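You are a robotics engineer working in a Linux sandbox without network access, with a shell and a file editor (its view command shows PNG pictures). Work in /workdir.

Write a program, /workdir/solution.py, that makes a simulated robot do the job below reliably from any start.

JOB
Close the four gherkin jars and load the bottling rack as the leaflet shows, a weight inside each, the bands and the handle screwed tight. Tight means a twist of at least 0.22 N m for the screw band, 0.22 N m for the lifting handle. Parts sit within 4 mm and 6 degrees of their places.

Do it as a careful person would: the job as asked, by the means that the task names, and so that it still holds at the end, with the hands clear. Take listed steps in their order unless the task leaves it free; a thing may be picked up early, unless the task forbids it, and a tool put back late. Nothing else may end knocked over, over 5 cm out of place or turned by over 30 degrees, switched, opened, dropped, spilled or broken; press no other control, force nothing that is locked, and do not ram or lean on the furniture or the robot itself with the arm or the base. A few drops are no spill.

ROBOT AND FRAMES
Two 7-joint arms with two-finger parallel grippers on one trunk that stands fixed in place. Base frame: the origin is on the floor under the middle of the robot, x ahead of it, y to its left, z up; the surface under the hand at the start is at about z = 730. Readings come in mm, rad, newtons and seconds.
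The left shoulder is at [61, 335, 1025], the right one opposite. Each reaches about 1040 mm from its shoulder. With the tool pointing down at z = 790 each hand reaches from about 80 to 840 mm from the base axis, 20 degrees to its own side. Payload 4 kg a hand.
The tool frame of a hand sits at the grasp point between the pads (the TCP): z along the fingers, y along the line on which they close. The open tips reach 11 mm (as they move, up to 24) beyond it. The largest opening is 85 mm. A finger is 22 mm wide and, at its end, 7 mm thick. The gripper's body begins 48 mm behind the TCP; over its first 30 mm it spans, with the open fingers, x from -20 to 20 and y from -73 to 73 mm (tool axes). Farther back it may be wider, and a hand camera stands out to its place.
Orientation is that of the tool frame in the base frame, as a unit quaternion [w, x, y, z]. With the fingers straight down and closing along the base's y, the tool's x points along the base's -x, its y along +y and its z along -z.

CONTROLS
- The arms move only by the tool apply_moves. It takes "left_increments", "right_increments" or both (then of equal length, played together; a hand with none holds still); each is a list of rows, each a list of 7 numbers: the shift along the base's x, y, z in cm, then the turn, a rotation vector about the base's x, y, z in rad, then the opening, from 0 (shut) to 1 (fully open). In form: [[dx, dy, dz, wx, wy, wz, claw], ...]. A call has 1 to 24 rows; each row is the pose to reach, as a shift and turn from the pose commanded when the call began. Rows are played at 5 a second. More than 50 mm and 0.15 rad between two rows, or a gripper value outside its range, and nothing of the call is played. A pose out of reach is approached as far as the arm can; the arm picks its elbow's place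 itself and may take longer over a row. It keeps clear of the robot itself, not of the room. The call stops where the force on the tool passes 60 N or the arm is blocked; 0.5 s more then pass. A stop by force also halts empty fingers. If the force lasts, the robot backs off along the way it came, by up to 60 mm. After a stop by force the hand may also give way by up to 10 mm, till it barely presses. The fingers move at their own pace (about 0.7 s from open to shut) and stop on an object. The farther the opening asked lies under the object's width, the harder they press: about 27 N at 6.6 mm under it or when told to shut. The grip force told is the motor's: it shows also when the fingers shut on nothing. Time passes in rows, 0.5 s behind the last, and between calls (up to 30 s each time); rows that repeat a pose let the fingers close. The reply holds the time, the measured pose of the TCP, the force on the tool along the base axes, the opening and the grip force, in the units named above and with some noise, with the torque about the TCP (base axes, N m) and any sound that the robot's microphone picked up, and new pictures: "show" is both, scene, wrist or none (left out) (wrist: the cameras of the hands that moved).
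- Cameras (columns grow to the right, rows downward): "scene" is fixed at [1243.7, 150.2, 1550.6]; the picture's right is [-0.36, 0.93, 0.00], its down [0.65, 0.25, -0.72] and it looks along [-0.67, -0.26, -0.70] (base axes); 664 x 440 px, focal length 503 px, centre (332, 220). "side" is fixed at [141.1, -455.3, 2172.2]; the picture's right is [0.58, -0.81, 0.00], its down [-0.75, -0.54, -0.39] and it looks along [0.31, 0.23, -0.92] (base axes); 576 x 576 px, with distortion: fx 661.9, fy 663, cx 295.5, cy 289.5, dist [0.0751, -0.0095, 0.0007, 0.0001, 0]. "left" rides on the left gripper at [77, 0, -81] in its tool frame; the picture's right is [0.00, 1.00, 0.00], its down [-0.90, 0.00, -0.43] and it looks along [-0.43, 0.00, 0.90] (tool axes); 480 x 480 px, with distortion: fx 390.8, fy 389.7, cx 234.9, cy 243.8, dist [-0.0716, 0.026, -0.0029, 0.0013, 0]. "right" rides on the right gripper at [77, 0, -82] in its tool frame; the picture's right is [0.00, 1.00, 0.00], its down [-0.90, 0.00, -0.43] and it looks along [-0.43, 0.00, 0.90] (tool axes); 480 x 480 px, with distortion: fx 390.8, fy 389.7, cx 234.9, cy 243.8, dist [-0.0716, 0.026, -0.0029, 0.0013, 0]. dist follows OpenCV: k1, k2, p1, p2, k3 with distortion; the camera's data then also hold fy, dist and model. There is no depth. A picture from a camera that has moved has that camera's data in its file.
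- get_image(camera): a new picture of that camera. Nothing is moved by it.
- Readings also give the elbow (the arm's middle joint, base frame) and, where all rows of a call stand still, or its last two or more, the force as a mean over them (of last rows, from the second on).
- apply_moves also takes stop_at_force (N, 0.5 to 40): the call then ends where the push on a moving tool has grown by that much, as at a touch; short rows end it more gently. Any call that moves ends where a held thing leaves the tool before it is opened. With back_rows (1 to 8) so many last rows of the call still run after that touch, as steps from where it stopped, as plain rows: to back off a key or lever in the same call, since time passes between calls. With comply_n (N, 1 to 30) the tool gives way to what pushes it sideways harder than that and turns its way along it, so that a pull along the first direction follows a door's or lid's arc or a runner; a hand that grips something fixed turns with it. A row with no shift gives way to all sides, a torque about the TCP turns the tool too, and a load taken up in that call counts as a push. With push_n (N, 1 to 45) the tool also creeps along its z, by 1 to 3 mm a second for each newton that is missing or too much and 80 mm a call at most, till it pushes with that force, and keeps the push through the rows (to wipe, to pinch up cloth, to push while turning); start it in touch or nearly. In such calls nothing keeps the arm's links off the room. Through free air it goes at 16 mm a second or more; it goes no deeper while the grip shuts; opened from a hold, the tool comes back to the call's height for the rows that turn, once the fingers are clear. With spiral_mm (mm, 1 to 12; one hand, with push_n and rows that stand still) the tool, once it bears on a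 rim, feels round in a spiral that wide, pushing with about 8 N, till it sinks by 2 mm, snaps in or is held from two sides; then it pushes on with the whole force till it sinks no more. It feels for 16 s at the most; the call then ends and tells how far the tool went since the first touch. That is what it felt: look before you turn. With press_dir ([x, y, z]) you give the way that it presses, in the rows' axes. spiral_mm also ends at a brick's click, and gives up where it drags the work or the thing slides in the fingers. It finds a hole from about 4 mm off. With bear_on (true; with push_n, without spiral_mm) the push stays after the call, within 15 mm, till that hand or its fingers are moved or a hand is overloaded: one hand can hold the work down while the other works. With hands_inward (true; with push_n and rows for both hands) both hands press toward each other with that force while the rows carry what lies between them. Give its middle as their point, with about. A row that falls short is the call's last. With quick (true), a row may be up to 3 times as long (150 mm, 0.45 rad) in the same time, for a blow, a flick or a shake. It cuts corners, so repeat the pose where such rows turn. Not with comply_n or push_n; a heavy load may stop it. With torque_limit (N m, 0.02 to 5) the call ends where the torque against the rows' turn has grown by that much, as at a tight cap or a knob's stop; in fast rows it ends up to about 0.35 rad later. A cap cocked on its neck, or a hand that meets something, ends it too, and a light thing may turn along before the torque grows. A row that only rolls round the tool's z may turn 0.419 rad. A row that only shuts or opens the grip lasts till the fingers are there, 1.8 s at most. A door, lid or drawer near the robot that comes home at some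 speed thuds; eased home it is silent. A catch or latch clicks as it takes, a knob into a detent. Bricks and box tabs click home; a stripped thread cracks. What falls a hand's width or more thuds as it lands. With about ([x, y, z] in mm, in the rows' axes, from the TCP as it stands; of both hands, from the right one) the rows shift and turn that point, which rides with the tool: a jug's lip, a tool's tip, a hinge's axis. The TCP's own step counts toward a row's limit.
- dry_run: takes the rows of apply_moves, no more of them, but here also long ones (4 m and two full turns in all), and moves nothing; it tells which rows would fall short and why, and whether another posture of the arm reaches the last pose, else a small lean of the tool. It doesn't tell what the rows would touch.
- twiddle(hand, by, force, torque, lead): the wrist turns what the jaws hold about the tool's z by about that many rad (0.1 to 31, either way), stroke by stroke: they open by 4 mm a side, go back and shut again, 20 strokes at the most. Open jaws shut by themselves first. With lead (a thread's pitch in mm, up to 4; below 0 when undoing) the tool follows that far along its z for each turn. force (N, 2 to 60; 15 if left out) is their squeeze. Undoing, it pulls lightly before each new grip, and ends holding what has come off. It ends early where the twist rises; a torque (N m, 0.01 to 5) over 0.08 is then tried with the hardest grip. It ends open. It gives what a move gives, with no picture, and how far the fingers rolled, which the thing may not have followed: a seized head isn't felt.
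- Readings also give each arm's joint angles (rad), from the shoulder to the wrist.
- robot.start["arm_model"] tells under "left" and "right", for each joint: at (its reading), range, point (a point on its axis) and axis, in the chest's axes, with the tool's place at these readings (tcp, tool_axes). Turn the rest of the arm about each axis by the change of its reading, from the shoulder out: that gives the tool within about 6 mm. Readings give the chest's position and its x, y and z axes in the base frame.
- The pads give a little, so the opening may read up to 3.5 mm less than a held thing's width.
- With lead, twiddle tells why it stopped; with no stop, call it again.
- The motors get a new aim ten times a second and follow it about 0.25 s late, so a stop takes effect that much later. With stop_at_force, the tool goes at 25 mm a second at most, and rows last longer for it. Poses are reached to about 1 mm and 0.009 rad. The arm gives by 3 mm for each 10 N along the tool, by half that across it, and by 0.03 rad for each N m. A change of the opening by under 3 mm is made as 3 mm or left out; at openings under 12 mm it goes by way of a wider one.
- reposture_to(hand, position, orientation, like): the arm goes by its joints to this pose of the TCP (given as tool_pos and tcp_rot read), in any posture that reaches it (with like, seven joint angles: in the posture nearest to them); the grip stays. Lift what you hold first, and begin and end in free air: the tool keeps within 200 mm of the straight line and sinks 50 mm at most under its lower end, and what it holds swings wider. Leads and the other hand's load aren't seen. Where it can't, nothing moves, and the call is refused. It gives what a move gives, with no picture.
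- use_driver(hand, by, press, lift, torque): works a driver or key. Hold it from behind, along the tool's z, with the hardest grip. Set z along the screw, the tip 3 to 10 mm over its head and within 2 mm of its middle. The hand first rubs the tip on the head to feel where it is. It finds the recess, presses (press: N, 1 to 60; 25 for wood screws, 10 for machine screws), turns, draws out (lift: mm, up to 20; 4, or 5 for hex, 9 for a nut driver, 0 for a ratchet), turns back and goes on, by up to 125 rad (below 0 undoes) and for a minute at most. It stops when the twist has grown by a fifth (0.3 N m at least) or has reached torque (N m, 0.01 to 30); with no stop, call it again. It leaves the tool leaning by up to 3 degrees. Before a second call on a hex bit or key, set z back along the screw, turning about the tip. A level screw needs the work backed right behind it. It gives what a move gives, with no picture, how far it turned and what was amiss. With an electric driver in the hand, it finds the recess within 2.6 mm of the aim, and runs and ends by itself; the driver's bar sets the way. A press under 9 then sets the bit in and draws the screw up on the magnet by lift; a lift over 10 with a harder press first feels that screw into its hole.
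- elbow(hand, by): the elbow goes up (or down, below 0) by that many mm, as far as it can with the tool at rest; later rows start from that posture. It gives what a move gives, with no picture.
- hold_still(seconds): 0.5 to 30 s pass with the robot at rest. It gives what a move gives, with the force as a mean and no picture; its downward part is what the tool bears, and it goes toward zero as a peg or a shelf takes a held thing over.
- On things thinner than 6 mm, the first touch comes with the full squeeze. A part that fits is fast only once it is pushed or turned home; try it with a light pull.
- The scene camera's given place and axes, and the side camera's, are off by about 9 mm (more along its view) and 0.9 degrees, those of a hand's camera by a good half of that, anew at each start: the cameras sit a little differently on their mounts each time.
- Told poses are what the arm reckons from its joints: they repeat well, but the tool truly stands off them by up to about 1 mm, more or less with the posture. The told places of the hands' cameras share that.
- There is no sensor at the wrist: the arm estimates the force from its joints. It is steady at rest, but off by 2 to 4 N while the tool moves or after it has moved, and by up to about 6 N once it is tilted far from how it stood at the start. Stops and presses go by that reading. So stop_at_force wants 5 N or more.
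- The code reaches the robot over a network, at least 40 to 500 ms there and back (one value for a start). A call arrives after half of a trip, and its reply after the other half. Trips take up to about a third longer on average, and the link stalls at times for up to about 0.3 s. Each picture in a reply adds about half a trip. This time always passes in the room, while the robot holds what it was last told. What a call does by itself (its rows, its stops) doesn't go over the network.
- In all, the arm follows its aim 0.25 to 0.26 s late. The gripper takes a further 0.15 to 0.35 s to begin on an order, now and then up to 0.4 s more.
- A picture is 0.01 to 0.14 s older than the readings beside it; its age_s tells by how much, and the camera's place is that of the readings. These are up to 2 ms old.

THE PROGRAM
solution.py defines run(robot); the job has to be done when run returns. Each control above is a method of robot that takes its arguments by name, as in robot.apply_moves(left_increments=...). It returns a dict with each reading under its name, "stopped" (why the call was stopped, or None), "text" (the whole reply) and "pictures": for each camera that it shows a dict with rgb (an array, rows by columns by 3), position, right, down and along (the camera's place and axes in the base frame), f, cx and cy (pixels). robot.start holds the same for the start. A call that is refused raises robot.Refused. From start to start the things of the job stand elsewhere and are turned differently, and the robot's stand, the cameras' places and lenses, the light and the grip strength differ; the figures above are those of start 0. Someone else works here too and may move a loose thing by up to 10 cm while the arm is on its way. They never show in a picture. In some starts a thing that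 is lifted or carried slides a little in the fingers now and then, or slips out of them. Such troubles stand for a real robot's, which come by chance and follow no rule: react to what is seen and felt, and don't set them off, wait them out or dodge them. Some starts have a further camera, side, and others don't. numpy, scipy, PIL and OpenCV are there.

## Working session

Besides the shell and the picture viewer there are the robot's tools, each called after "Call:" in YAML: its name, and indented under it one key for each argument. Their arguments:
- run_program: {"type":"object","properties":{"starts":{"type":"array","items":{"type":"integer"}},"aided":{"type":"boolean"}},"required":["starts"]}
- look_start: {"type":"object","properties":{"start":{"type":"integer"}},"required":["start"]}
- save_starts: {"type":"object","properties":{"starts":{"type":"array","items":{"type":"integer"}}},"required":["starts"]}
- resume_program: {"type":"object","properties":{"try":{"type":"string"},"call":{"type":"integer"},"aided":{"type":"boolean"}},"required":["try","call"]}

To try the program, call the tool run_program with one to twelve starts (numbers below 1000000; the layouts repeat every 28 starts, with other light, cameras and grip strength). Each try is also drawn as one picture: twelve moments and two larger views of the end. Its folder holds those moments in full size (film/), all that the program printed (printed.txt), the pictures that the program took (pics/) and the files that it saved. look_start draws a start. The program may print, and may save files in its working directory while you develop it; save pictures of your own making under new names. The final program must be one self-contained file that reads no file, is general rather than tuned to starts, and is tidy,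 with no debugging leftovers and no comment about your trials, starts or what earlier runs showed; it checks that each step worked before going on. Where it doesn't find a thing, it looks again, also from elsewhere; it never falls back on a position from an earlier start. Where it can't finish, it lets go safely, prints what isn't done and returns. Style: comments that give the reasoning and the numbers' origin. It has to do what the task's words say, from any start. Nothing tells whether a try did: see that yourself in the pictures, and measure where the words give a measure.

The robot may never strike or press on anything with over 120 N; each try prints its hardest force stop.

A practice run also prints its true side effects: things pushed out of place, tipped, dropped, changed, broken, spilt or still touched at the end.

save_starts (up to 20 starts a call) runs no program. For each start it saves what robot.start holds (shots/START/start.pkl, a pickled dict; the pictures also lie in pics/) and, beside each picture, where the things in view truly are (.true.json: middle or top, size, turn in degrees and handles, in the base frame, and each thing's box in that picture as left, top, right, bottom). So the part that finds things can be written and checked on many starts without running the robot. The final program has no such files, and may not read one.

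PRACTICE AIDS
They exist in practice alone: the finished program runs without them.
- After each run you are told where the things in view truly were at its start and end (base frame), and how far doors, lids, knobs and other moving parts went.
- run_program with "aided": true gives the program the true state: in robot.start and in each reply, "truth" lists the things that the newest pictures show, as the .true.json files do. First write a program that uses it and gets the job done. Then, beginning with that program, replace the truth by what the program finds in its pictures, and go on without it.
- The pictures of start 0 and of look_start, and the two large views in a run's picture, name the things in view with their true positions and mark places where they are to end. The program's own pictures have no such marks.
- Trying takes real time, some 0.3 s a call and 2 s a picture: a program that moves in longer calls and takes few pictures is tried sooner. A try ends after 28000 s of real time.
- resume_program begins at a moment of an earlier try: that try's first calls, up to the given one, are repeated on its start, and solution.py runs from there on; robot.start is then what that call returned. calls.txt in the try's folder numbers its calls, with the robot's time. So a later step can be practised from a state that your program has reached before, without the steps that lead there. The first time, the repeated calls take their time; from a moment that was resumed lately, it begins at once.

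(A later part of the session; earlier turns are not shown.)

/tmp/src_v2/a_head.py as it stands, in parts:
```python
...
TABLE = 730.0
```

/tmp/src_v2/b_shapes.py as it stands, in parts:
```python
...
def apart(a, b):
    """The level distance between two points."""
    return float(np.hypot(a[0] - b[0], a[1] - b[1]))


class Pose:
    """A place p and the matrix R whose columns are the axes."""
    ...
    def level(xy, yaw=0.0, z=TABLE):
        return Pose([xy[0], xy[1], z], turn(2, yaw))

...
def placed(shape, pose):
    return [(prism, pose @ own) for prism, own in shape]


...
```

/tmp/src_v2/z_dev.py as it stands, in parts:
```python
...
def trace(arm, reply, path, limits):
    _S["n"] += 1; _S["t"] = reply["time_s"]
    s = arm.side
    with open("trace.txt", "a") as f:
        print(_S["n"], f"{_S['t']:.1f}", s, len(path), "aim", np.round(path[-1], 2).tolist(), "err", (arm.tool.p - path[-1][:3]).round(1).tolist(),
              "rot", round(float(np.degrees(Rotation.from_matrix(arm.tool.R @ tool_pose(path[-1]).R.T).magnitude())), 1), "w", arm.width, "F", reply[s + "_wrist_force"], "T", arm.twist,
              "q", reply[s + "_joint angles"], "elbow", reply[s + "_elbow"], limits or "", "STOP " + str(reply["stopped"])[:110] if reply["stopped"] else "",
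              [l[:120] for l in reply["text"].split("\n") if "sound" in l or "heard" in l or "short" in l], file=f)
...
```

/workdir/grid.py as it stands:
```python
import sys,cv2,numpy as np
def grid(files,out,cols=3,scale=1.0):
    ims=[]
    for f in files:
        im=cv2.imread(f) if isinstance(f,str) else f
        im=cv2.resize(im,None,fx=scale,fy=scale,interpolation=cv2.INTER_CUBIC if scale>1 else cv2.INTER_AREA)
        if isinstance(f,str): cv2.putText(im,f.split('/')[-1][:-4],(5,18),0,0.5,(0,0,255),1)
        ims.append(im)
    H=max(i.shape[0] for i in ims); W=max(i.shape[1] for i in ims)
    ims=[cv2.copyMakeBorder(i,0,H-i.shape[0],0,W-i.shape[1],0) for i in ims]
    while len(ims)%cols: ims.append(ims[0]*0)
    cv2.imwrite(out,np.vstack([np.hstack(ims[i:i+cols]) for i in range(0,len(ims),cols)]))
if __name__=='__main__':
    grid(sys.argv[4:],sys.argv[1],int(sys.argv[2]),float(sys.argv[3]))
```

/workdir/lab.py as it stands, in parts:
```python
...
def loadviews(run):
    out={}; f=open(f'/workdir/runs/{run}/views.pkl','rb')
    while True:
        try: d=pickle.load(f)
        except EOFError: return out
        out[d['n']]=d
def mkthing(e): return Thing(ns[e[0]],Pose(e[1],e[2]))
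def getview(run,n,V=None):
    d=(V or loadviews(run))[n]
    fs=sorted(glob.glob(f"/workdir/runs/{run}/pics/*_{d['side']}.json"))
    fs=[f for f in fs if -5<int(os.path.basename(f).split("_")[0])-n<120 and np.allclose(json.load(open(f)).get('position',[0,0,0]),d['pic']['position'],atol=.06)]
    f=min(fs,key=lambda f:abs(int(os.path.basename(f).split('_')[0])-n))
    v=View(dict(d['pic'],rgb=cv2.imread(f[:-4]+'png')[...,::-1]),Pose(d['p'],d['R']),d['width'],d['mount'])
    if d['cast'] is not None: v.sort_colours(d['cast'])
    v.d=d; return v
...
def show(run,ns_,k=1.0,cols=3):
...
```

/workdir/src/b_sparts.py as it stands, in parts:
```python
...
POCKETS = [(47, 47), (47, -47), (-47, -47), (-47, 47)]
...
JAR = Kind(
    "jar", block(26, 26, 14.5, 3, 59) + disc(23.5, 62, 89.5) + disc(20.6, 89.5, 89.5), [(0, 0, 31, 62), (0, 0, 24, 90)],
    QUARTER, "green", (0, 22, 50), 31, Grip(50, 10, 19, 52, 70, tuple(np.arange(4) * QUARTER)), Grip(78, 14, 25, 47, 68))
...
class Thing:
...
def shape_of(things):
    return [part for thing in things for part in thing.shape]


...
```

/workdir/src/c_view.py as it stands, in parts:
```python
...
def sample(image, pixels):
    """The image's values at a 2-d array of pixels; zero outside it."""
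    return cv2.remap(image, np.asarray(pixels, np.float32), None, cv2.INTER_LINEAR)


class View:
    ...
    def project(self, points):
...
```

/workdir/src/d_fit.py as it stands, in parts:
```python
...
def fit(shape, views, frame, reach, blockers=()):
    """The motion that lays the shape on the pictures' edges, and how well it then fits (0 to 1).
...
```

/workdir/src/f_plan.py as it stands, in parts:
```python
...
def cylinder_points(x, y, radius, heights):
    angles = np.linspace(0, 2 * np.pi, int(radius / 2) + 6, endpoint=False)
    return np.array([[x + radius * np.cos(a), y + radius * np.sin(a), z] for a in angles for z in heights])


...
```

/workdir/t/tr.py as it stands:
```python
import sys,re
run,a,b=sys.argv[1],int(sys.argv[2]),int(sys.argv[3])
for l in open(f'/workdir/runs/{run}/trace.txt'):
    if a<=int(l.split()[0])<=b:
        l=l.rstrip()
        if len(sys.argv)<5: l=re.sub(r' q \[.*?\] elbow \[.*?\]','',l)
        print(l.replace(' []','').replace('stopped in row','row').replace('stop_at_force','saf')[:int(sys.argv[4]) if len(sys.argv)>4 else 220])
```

```bash
cd /workdir; cat > t/tight.py <<'EOF'
import re,glob,sys
for d in sorted(glob.glob('runs/0[12][0789]_*')) if len(sys.argv)<2 else ['runs/'+a for a in sys.argv[1:]]:
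    try: N=[l.split() for l in open(d+'/notes.txt')]
    except: continue
    T={}
    for l in open(d+'/trace.txt'):
        m=re.match(r'(\d+) \S+ (\w+) \d+ aim \[(.*?)\].* w (\S+) F \[(.*?)\] T (\S+) q',l)
        T[int(m[1])]=dict(side=m[2],aim=eval(m[3]),w=float(m[4]),F=eval(m[5]),T=float(m[6]))
    last=None
    for w in N:
        if w[2]=='stroke' and w[6]=='True': last=w
        if w[2] in('tight','not') and last:
            a,b=int(last[0]),int(w[0])
            print(d[5:],a,T[a]['side'][0],'turn',last[3],'w0',T[a-1]['w'],'w',' '.join('%.1f'%T[k]['w'] for k in (a,b)),'z',round(T[a]['aim'][2]),'T',T[a-2]['T'],T[a-1]['T'],'|',' '.join('%.2f'%T[k]['T'] for k in range(a,b+1)),'|',' '.join('%.2f(%.0f)'%(T[k]['T'],T[k]['w']) for k in range(b+1,b+3)))
EOF
python3 t/tight.py | cut -c1-190
```

```text
017_start2 232 r turn 9.72 w0 53.2 w 53.9 54.3 z 844 T -0.06 -0.05 | 0.07 0.10 0.08 0.09 0.12 0.69 | 0.06(54) 0.03(63)
017_start2 262 r turn 9.72 w0 54.8 w 54.8 53.7 z 840 T 0.12 0.11 | -0.02 0.00 0.06 0.10 0.22 0.24 0.25 0.20 0.11 0.00 | 0.05(63) 0.01(63)
017_start2 275 r turn 9.89 w0 54.3 w 54.3 54.3 z 839 T 0.01 -0.02 | 0.12 0.04 0.06 0.10 0.11 0.55 0.77 | 0.02(54) 0.04(64)
017_start2 306 r turn 9.76 w0 53.9 w 53.2 53.7 z 844 T 0.04 0.05 | -0.01 0.05 0.08 0.67 0.84 | 0.06(54) 0.07(63)
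017_start2 377 r turn 9.72 w0 53.9 w 54.8 54.8 z 844 T 0.08 0.06 | 0.05 0.00 0.00 0.01 0.45 0.52 0.58 | 0.02(55) 0.03(63)
017_start2 445 r turn 25.33 w0 60.1 w 60.1 60.1 z 889 T 0.03 -0.05 | -0.27 0.41 0.42 0.51 0.57 | 0.12(76) -0.03(76)
017_start29 205 r turn 9.71 w0 53.3 w 53.3 53.3 z 840 T 0.03 0.07 | -0.06 -0.03 -0.01 0.46 0.96 | 0.00(53) 0.02(63)
017_start29 234 r turn 9.7 w0 54.7 w 54.7 54.7 z 840 T -0.07 -0.11 | 0.13 0.10 0.03 0.59 0.93 | 0.01(55) 0.00(64)
017_start29 267 r turn 9.83 w0 54.4 w 53.3 53.3 z 844 T -0.07 -0.06 | -0.03 0.05 0.12 0.74 | -0.05(53) -0.06(64)
017_start29 296 r turn 9.8 w0 54.4 w 53.3 53.6 z 844 T 0.07 0.05 | 0.05 0.06 0.04 0.50 1.04 | -0.11(54) -0.08(64)
017_start29 355 r turn 25.46 w0 60.1 w 60.1 60.1 z 892 T 0.07 0.06 | -0.41 0.60 | 0.04(77) -0.08(77)
018_start17 282 l turn 9.89 w0 54.8 w 53.2 53.2 z 838 T -0.07 0.03 | 0.06 0.15 0.22 0.85 | -0.08(53) 0.03(63)
018_start17 315 r turn 9.71 w0 54.8 w 54.8 53.7 z 837 T -0.15 -0.15 | -0.04 -0.17 -0.05 -0.04 0.41 0.31 0.35 0.26 0.11 0.43 | -0.04(54) -0.02(54)
018_start17 325 r turn 9.75 w0 53.7 w 53.9 53.9 z 837 T 0.11 0.43 | -0.04 -0.02 -0.02 0.08 0.24 0.88 | -0.11(54) -0.11(63)
018_start17 355 r turn 9.75 w0 54.8 w 54.3 53.2 z 832 T 0.0 0.01 | 0.00 -0.01 -0.04 0.18 0.30 0.29 0.18 0.20 0.37 0.61 | -0.03(54) 0.03(54)
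018_start17 365 r turn 9.82 w0 53.2 w 53.9 53.9 z 833 T 0.37 0.61 | -0.03 0.03 -0.01 0.42 0.86 | -0.17(54) -0.07(63)
018_start17 394 r turn 9.74 w0 54.3 w 54.8 54.8 z 838 T -0.05 0.06 | -0.06 0.01 -0.06 0.14 0.24 0.79 | 0.00(55) 0.02(64)
018_start17 461 l turn 27.99 w0 60.1 w 60.1 60.1 z 885 T 0.04 0.01 | -0.26 0.12 0.15 0.47 0.51 | 0.04(76) -0.02(76)
018_start2 241 r turn 9.72 w0 53.2 w 53.7 53.7 z 836 T 0.0 -0.03 | 0.05 0.13 0.16 0.19 0.71 | -0.05(54) -0.03(63)
018_start2 270 r turn 9.74 w0 53.7 w 53.7 53.9 z 838 T -0.12 -0.06 | -0.02 0.05 0.08 0.14 0.52 0.80 | 0.05(54) 0.05(63)
018_start2 300 r turn 9.79 w0 53.9 w 53.7 53.7 z 838 T 0.08 0.11 | 0.04 0.08 0.36 0.94 | 0.02(54) 0.05(63)
018_start2 340 r turn 9.71 w0 53.2 w 53.9 53.9 z 832 T 0.03 -0.01 | 0.07 0.06 0.10 0.10 0.57 0.85 | 0.08(54) 0.13(63)
018_start42 196 r turn 9.66 w0 54.1 w 54.5 54.5 z 837 T -0.02 -0.02 | 0.05 0.18 0.30 0.35 1.07 | 0.19(54) 0.18(63)
018_start42 226 r turn 9.73 w0 54.5 w 54.8 54.8 z 832 T 0.06 0.03 | 0.14 0.14 0.15 0.14 0.18 0.50 0.57 | 0.00(55) 0.05(64)
018_start42 261 r turn 9.8 w0 54.5 w 53.1 53.1 z 833 T 0.02 0.05 | 0.13 0.13 0.09 0.14 0.81 | 0.14(53) 0.15(63)
018_start42 298 r turn 9.84 w0 54.5 w 53.1 53.1 z 833 T 0.1 0.02 | 0.18 0.15 0.13 0.56 1.08 | 0.08(53) 0.08(63)
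018_start42 358 r turn 25.42 w0 60.1 w 60.1 60.1 z 881 T 0.11 0.04 | -0.20 0.41 0.52 0.58 | 0.12(77) -0.08(77)
020_start100 192 r turn 9.71 w0 54.8 w 54.8 54.8 z 837 T 0.04 0.05 | -0.02 0.58 0.65 | -0.05(55) -0.03(63)
020_start100 219 r turn 9.67 w0 54.8 w 54.8 53.2 z 838 T -0.12 -0.12 | -0.12 0.19 0.54 0.48 0.30 0.27 0.30 0.61 0.58 | 0.05(53) 0.04(64)
020_start100 257 r turn 9.85 w0 54.4 w 53.2 53.5 z 837 T 0.01 0.04 | -0.16 0.09 -0.02 0.52 1.01 | 0.01(54) -0.01(64)
020_start100 286 r turn 9.71 w0 54.8 w 54.8 54.8 z 838 T 0.03 -0.06 | -0.01 0.03 -0.01 0.11 0.14 0.39 0.65 | -0.08(55) 0.04(63)
020_start100 355 r turn 25.39 w0 60.0 w 60.0 59.5 z 884 T 0.12 -0.05 | -0.08 0.19 0.27 0.70 | 0.02(76) -0.07(76)
020_start101 204 l turn 9.93 w0 54.7 w 53.6 53.6 z 838 T 0.09 0.19 | 0.03 0.11 0.41 0.75 | 0.04(54) 0.03(63)
020_start101 237 r turn 9.84 w0 54.5 w 54.0 54.5 z 836 T -0.02 -0.05 | -0.13 -0.09 -0.08 -0.09 0.31 0.51 | -0.12(54) -0.14(64)
020_start101 267 r turn 9.92 w0 54.7 w 53.6 53.6 z 832 T -0.13 -0.15 | -0.12 -0.15 0.10 0.66 | -0.05(54) -0.08(63)
020_start101 295 r turn 9.72 w0 54.5 w 54.7 54.7 z 838 T -0.05 -0.15 | -0.21 -0.14 -0.19 -0.27 0.24 0.40 0.37 0.28 0.22 0.19 | 0.03(54) 0.64(54)
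020_start101 305 r turn 10.01 w0 54.7 w 54.5 54.5 z 838 T 0.22 0.19 | 0.03 0.64 | -0.15(54) -0.16(64)
020_start101 369 r turn 25.48 w0 60.1 w 60.1 60.1 z 885 T -0.06 -0.09 | -0.54 0.31 0.52 | -0.04(77) -0.25(76)
020_start103 225 r turn 9.77 w0 54.0 w 54.9 54.9 z 832 T -0.14 -0.04 | -0.12 -0.06 -0.04 0.05 0.33 0.29 0.26 0.28 0.25 0.13 | 0.35(54) 0.09(64)
020_start103 239 r turn 10.63 w0 53.7 w 54.9 54.9 z 831 T -0.18 -0.18 | -0.02 0.07 0.05 0.02 0.00 0.29 0.37 0.35 0.43 0.49 | -0.07(55) -0.05(63)
020_start103 277 r turn 9.96 w0 54.0 w 54.3 54.9 z 837 T 0.01 -0.13 | 0.02 -0.04 0.01 0.01 0.36 0.30 0.36 0.45 0.56 0.39 | 0.08(53) -0.05(64)
020_start103 291 r turn 11.98 w0 54.3 w 54.9 54.9 z 835 T 0.03 -0.03 | -0.03 0.02 0.12 0.11 -0.01 0.31 0.42 0.39 0.43 0.22 | 0.09(53) 0.00(64)
020_start103 305 r turn 15.5 w0 54.3 w 54.0 54.9 z 835 T 0.05 0.08 | 0.11 -0.07 0.34 0.51 0.42 0.61 0.43 0.41 0.32 0.37 | -0.06(63) 0.08(63)
020_start104 158 l turn 9.72 w0 54.9 w 54.9 54.0 z 836 T -0.06 -0.04 | 0.10 0.14 -0.04 -0.01 -0.03 0.08 0.12 0.15 0.20 0.30 | 0.32(53) -0.06(64)
020_start104 172 l turn 11.53 w0 54.0 w 54.0 54.0 z 835 T -0.24 -0.2 | 0.11 0.11 0.11 0.71 | -0.07(54) -0.08(63)
020_start104 201 r turn 9.74 w0 54.0 w 54.9 54.9 z 837 T 0.1 0.12 | 0.17 0.13 0.09 0.13 0.49 0.60 0.57 | -0.03(55) 0.14(63)
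020_start104 237 r turn 9.73 w0 53.2 w 54.0 54.0 z 837 T 0.16 0.09 | 0.09 0.07 0.13 0.04 0.40 0.92 | 0.11(54) 0.13(63)
020_start104 275 r turn 9.72 w0 54.0 w 54.3 54.9 z 838 T 0.05 0.12 | 0.07 0.02 0.13 0.37 0.55 0.46 0.43 0.56 0.51 0.50 | 0.40(55) 0.02(63)
020_start104 289 r turn 10.26 w0 54.9 w 54.9 54.3 z 837 T 0.09 0.06 | 0.11 0.11 0.11 -0.05 0.03 0.26 0.37 0.33 0.39 0.29 | -0.09(55) -0.06(55)
020_start104 299 r turn 10.47 w0 54.3 w 54.9 54.9 z 838 T 0.39 0.29 | -0.09 -0.06 0.07 0.10 0.55 0.46 0.46 0.48 0.41 0.43 | 0.56(55) 0.12(63)
020_start104 313 r turn 11.98 w0 54.3 w 54.9 54.9 z 837 T 0.0 0.02 | 0.07 0.05 0.11 0.09 0.13 0.61 0.54 0.55 0.41 0.40 | 0.59(55) 0.03(63)
020_start104 327 r turn 13.97 w0 54.3 w 54.9 54.9 z 836 T -0.04 0.09 | 0.10 0.03 -0.05 0.05 0.47 0.53 0.52 0.49 0.48 0.41 | 0.62(55) 0.13(63)
020_start105 177 r turn 9.75 w0 53.6 w 53.6 53.6 z 832 T 0.07 0.05 | 0.18 0.12 0.12 0.13 0.62 0.98 | 0.05(54) 0.10(63)
020_start105 211 r turn 9.72 w0 55.3 w 54.7 53.3 z 837 T -0.01 -0.05 | 0.12 0.08 0.07 0.28 0.36 0.33 0.38 0.28 0.23 0.25 | 0.03(54) -0.01(54)
020_start105 221 r turn 9.79 w0 53.3 w 54.0 54.4 z 837 T 0.23 0.25 | 0.03 -0.01 -0.02 0.01 0.35 0.70 | 0.00(54) 0.07(63)
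020_start105 257 r turn 9.74 w0 53.6 w 53.6 53.6 z 837 T 0.05 0.05 | 0.04 0.12 0.15 0.71 1.09 | 0.00(54) -0.02(64)
020_start105 293 r turn 9.67 w0 53.6 w 54.0 54.0 z 837 T -0.06 -0.03 | 0.06 0.08 0.11 0.21 0.74 | 0.11(54) 0.12(63)
020_start105 360 r turn 25.55 w0 59.6 w 59.6 59.9 z 881 T 0.1 0.11 | -0.39 0.48 0.14 0.66 0.82 | -0.01(76) 0.06(76)
020_start106 200 r turn 9.77 w0 53.1 w 54.5 54.8 z 837 T 0.05 -0.03 | -0.18 -0.10 -0.07 -0.01 0.33 0.46 0.20 0.16 0.29 0.28 | -0.23(53) -0.09(63)
020_start106 214 r turn 11.84 w0 54.5 w 54.8 54.8 z 835 T -0.01 0.0 | -0.20 -0.03 -0.03 -0.02 0.32 0.32 0.40 0.53 | -0.10(55) -0.09(63)
020_start106 246 r turn 10.12 w0 54.5 w 54.5 54.8 z 837 T -0.14 -0.12 | -0.17 -0.18 -0.07 -0.16 -0.13 0.12 0.33 0.34 0.34 0.29 | 0.37(55) -0.08(63)
020_start106 260 r turn 10.66 w0 54.5 w 54.8 54.8 z 837 T -0.14 -0.17 | -0.05 -0.12 -0.24 -0.06 0.27 0.29 0.21 0.16 0.14 0.09 | 0.37(55) -0.07(63)
020_start106 274 r turn 12.63 w0 53.9 w 54.8 54.8 z 836 T 0.1 0.04 | 0.09 0.06 -0.08 -0.06 -0.08 0.05 0.18 0.12 0.24 0.30 | 0.25(55) -0.04(63)
020_start106 288 r turn 14.61 w0 53.9 w 54.8 54.8 z 835 T -0.03 -0.04 | -0.10 0.06 0.02 0.02 -0.02 0.05 0.38 0.21 0.23 0.24 | 0.38(55) -0.05(63)
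020_start108 154 l turn 9.74 w0 53.7 w 53.0 53.0 z 837 T -0.08 -0.1 | 0.15 0.10 0.14 0.23 0.83 | 0.10(53) 0.10(64)
020_start108 184 r turn 9.71 w0 53.0 w 53.7 53.7 z 832 T 0.16 0.07 | 0.17 0.12 0.16 0.17 0.65 1.27 | -0.01(54) 0.03(64)
020_start108 218 r turn 9.7 w0 53.0 w 53.0 53.0 z 830 T -0.08 -0.02 | 0.05 0.01 0.02 0.10 0.66 | 0.05(53) -0.01(63)
020_start108 247 r turn 9.73 w0 54.7 w 54.1 53.0 z 833 T -0.02 0.1 | -0.08 0.04 0.01 -0.01 -0.04 -0.04 0.19 0.14 0.42 0.63 | -0.24(53) -0.06(64)
020_start25 180 r turn 9.73 w0 53.5 w 53.2 53.2 z 837 T 0.14 0.08 | -0.06 -0.03 0.06 0.62 | -0.05(53) -0.05(63)
020_start25 212 r turn 9.83 w0 54.0 w 53.2 53.2 z 837 T 0.05 0.02 | 0.01 0.02 0.04 0.71 | -0.06(53) -0.05(63)
020_start25 246 r turn 9.93 w0 54.8 w 53.2 53.2 z 837 T 0.07 0.12 | 0.00 0.01 0.08 0.81 | 0.04(53) 0.03(64)
020_start25 287 r turn 10.05 w0 54.4 w 53.2 53.2 z 837 T 0.08 0.04 | 0.05 0.02 -0.01 0.60 1.06 | -0.06(53) -0.07(64)
020_start25 355 l turn 25.44 w0 60.0 w 60.0 60.0 z 884 T 0.15 0.2 | -0.19 0.62 0.95 | 0.07(76) 0.05(76)
```

```bash
cd /workdir; cat t/ev_seat.py; grep -h "placed" runs/020_*/notes.txt runs/018_*/notes.txt runs/017_*/notes.txt| awk '{print $4, $5}' | sort | awk '{a[$1]=a[$1]" "$2} END{for(k in a) print k, a[k]}' | cut -c1-420; awk '$1>=97 && $1<=140' runs/020_start103/notes.txt | grep -vE " (find|elbow) " | cut -c1-130 | head -14; python3 t/tr.py 020_start103 78 80 330;  python3 -c "
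from lab import *
show('020_start103',[58,61,97],1.0,3)"
```

```text
import sys; sys.path.insert(0,'.')
from lab import *
from collections import defaultdict
R=defaultdict(list)
for run in ('015_start0','017_start29','017_start2','017_start35'):
    V=loadviews(run)
    for l in open(f'runs/{run}/notes.txt'):
        w=l.split()
        if w[2]!='placed': continue
        n=int(w[0]); v=getview(run,n,V); A=[mkthing(e) for e in v.d['state']['assembly']]
        t=A[-1]; i=[s.kind for s in SEATS].index(t.kind)
        stack=[a for a in A[1:] if apart(a.pose.p,t.pose.p)<5]; rest=shape_of(a for a in A if a not in stack)
        c,_=fit(shape_of(A),[v],Pose(A[0].pose.p),(3,3,0,0,0,2)); 
        for a in A: a.pose=c@a.pose
        for tag,extra in (('there',None),('absent',SEATS[i+1] if i<5 and i!=3 else None)):
            if tag=='absent' and extra is None: continue
            th=t if extra is None else Thing(extra.kind,Pose.level(t.pose.p,t.pose.yaw,TABLE+(extra.lowest if extra.lead else extra.final)))
            st=stack+[th]*(extra is not None)
            c,_=fit(shape_of(st),[v],Pose(th.pose.p),(3,3,0,0,0,0),rest)
            _,s=fit(placed(th.shape,c),[v],Pose(th.pose.p),(1.5,1.5,0,0,0,4*bool(th.kind.period)),rest)
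            R[th.kind.name,tag].append(round(s,2))
for k in sorted(R): print(k,sorted(R[k]))
jar  0.49 0.51 0.52 0.54 0.54 0.54 0.55 0.55 0.55 0.55 0.56 0.56 0.56 0.56 0.57 0.57 0.57 0.57 0.57 0.57 0.57 0.58 0.58 0.58 0.58 0.58 0.58 0.59 0.59 0.59 0.59 0.59 0.59 0.59 0.6 0.6 0.6 0.6 0.6 0.6 0.6 0.6 0.6 0.61 0.61 0.61 0.61 0.61 0.61 0.61 0.61 0.61 0.61 0.61 0.62 0.62 0.62 0.63 0.63 0.63 0.63 0.63 0.63 0.63 0.64 0.64 0.64 0.64 0.65
weight  0.35 0.4 0.4 0.41 0.41 0.42 0.42 0.43 0.43 0.43 0.43 0.43 0.44 0.44 0.44 0.44 0.45 0.45 0.45 0.45 0.45 0.45 0.46 0.46 0.46 0.46 0.46 0.46 0.47 0.47 0.47 0.47 0.48 0.48 0.48 0.48 0.48 0.49 0.49 0.49 0.5 0.5 0.5 0.5 0.5 0.5 0.5 0.51 0.51 0.51 0.51 0.51 0.52 0.53 0.53 0.54 0.57 0.58 0.6
lid  0.59 0.61 0.62 0.63 0.63 0.64 0.64 0.64 0.65 0.65 0.65 0.65 0.65 0.66 0.66 0.66 0.66 0.66 0.66 0.66 0.67 0.68 0.68 0.68 0.68 0.68 0.68 0.68 0.68 0.68 0.68 0.68 0.68 0.68 0.68 0.69 0.69 0.69 0.69 0.69 0.69 0.7 0.7 0.7 0.7 0.71 0.71 0.71 0.71 0.72 0.72 0.72 0.72
ring  0.57 0.63 0.64 0.65 0.69 0.69 0.69 0.71 0.71 0.72
band  0.55 0.65 0.66 0.67 0.68 0.68 0.68 0.69 0.7 0.7 0.7 0.71 0.72 0.72 0.72 0.72 0.72 0.73 0.73 0.73
handle  0.68 0.68 0.76 0.76
97 328 rack 0.65 [-0.38  0.12] -0.17
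97 328 placed jar 0.49 [ 0.86 -0.13] in rack [-46.9 -48.4] free 0.51 [0.2 0.6 0.8]
97 328 light -0.44
97 328 HITCH the jar isn't seen in its place
114 379 scene [('rack', 577, 0), ('band', 708, -387), ('band', 624, -281), ('band', 787, -95), ('band', 692, -536), ('lid', 704, 1
115 394 rack 0.63 [-0.75  2.  ] -0.0
115 394 placed jar 0.54 [0.39 1.25] in rack [-47.6 -48.3] free 0.56 [ 0.6 -0.3  1. ]
115 394 light -0.37
117 403 look jar left 0.63 [882.6 309. ] [0.2 0.1] -2.2 lean 24 merit 5.7
123 416 down jar 0.6 [0.2 0.7] -1.4
124 418 look jar left 0.61 [720.2 280.4] [-0.1 -0.3] 2.5 lean 0 merit 6.4
127 429 load jar 0.5 [ 0.   0.6 -0. ] -0.0 slid 0.5 [-0.3  0.7  0.7]
127 429 rack 0.59 [ 1.35 -1.35] -0.16
128 432 insert jar (-47, 47) try 0 proud -0.2
78 247.1 right 15 aim [510.0, -450.0, 970.0, -3.39, 0.0] err [-2.9, 1.7, -8.8] rot 0.6 w 85.2 F [0.6, 0.5, -0.1] T 0.01 q [0.099, 0.471, 0.545, 1.585, -0.26, 1.166, 0.258] elbow [254.1, -317.2, 1398.3]  
79 262.6 right 21 aim [615.83, -53.27, 823.5, -2.67, 0.0] err [4.3, -1.2, 11.0] rot 1.8 w 71.7 F [3.9, -3.5, 13.6] T -0.03 q [0.572, 0.935, 0.298, 1.089, -0.297, 1.148, 0.197] elbow [349.1, -151.1, 1273.0]  
80 264.7 right 2 aim [615.83, -53.27, 823.5, -2.67, 0.0] err [4.1, -1.3, 10.6] rot 2.0 w 80.4 F [0.5, 0.3, -0.9] T -0.13 q [0.571, 0.935, 0.297, 1.089, -0.297, 1.148, 0.197] elbow [349.1, -151.1, 1273.0]  
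```

View /tmp/g.png

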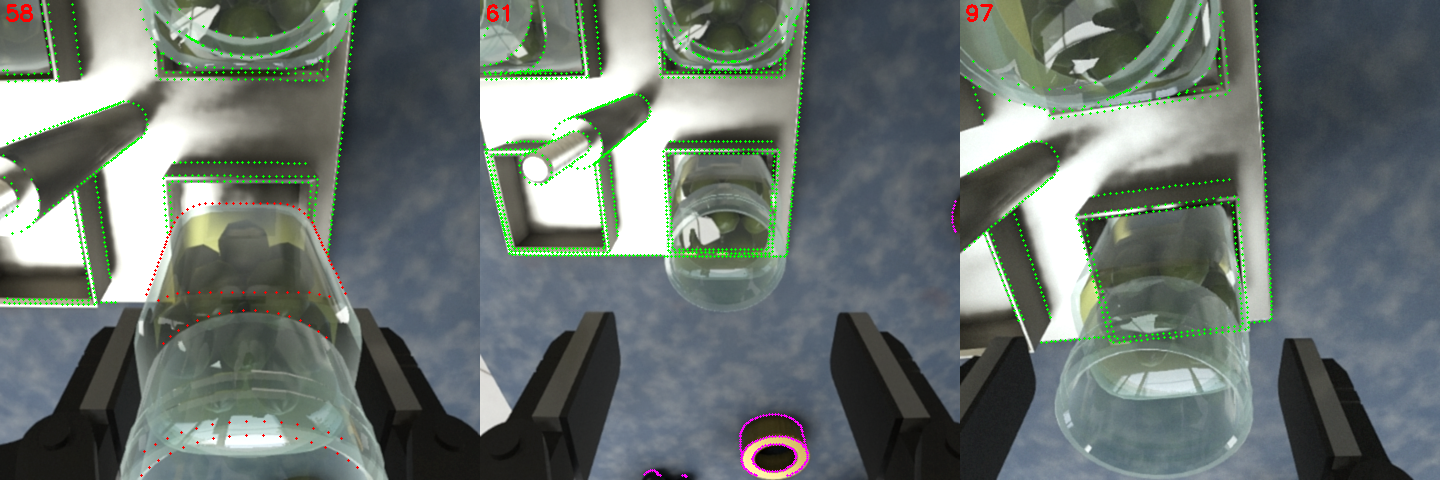

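```bash
cd /workdir; cat > t/ev_jar.py <<'EOF'
from lab import *
from collections import defaultdict
R=defaultdict(list)
for run in sys.argv[1:]:
    V=loadviews(run)
    for l in open(f'runs/{run}/notes.txt'):
        w=l.split()
        if w[2]!='placed' or w[3]!='jar': continue
        n=int(w[0]); v=getview(run,n,V); A=[mkthing(e) for e in v.d['state']['assembly']]
        rack=A[0]
        here=min(POCKETS,key=lambda p:apart(rack.pose([*p,0]),v.tool.p))
        jars={p:Thing(JAR,Pose.level(rack.pose([*p,0]),rack.pose.yaw,TABLE+7)) for p in POCKETS}
        full=[p for p in POCKETS if p==here or any(apart(a.pose.p,jars[p].pose.p)<8 for a in A[1:])]
        c,_=fit(shape_of([rack]+[jars[p] for p in full]),[v],Pose(rack.pose.p),(3,3,0,0,0,2))
        for a in [rack,*jars.values()]: a.pose=c@a.pose
        for p in POCKETS:
            if p in full and p!=here: continue
            th=jars[p]; px=v.project(th.pose([[0,0,90],[0,0,0]]))
            if px.min()<20 or px.max()>460: continue
            rest=shape_of([rack]+[jars[q] for q in full if q!=p])
            c,_=fit(th.shape,[v],Pose(th.pose.p),(3,3,0,0,0,0),rest)
            _,s=fit(placed(th.shape,c),[v],Pose(th.pose.p),(1.5,1.5,0,0,0,4),rest)
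            pts=th.pose(np.vstack([cylinder_points(0,0,r,[40,55]) for r in (4,8,12,16,20)]))
            g=sample(v.colours['green'],v.project(pts)[None]).mean()
            R[p==here].append((round(s,2),round(float(g),2)))
for k in R: print(k,'edge',sorted(float(a) for a,b in R[k]),'\n green',sorted(b for a,b in R[k]))
EOF
PYTHONPATH=$PYTHONPATH:/workdir python3 t/ev_jar.py 020_start108 020_start25 020_start100 020_start101 020_start103 020_start104 020_start105 020_start106 018_start17 018_start2 018_start42 018_start35
```

```text
True edge [0.49, 0.51, 0.53, 0.54, 0.54, 0.55, 0.55, 0.56, 0.56, 0.56, 0.56, 0.57, 0.57, 0.57, 0.57, 0.58, 0.58, 0.58, 0.58, 0.58, 0.58, 0.59, 0.59, 0.59, 0.6, 0.6, 0.6, 0.6, 0.61, 0.61, 0.61, 0.61, 0.61, 0.61, 0.62, 0.62, 0.62, 0.62, 0.63, 0.63, 0.63, 0.64, 0.64, 0.64, 0.64, 0.64] 
 green [0.6, 0.62, 0.65, 0.66, 0.67, 0.68, 0.69, 0.69, 0.69, 0.7, 0.7, 0.71, 0.71, 0.73, 0.73, 0.74, 0.74, 0.75, 0.75, 0.75, 0.75, 0.76, 0.76, 0.76, 0.77, 0.77, 0.79, 0.79, 0.79, 0.8, 0.8, 0.8, 0.8, 0.81, 0.82, 0.83, 0.83, 0.84, 0.86, 0.86, 0.86, 0.87, 0.91, 0.91, 0.93, 0.96]
False edge [0.19, 0.23, 0.24, 0.25, 0.25, 0.26, 0.27, 0.27, 0.28, 0.28, 0.28, 0.28, 0.28, 0.29, 0.29, 0.29, 0.29, 0.29, 0.31, 0.31, 0.32, 0.32, 0.33, 0.38, 0.39, 0.46] 
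 green [0.0, 0.0, 0.0, 0.0, 0.0, 0.0, 0.0, 0.0, 0.0, 0.0, 0.02, 0.03, 0.04, 0.05, 0.05, 0.05, 0.05, 0.07, 0.08, 0.1, 0.11, 0.14, 0.15, 0.15, 0.19, 0.2]
```

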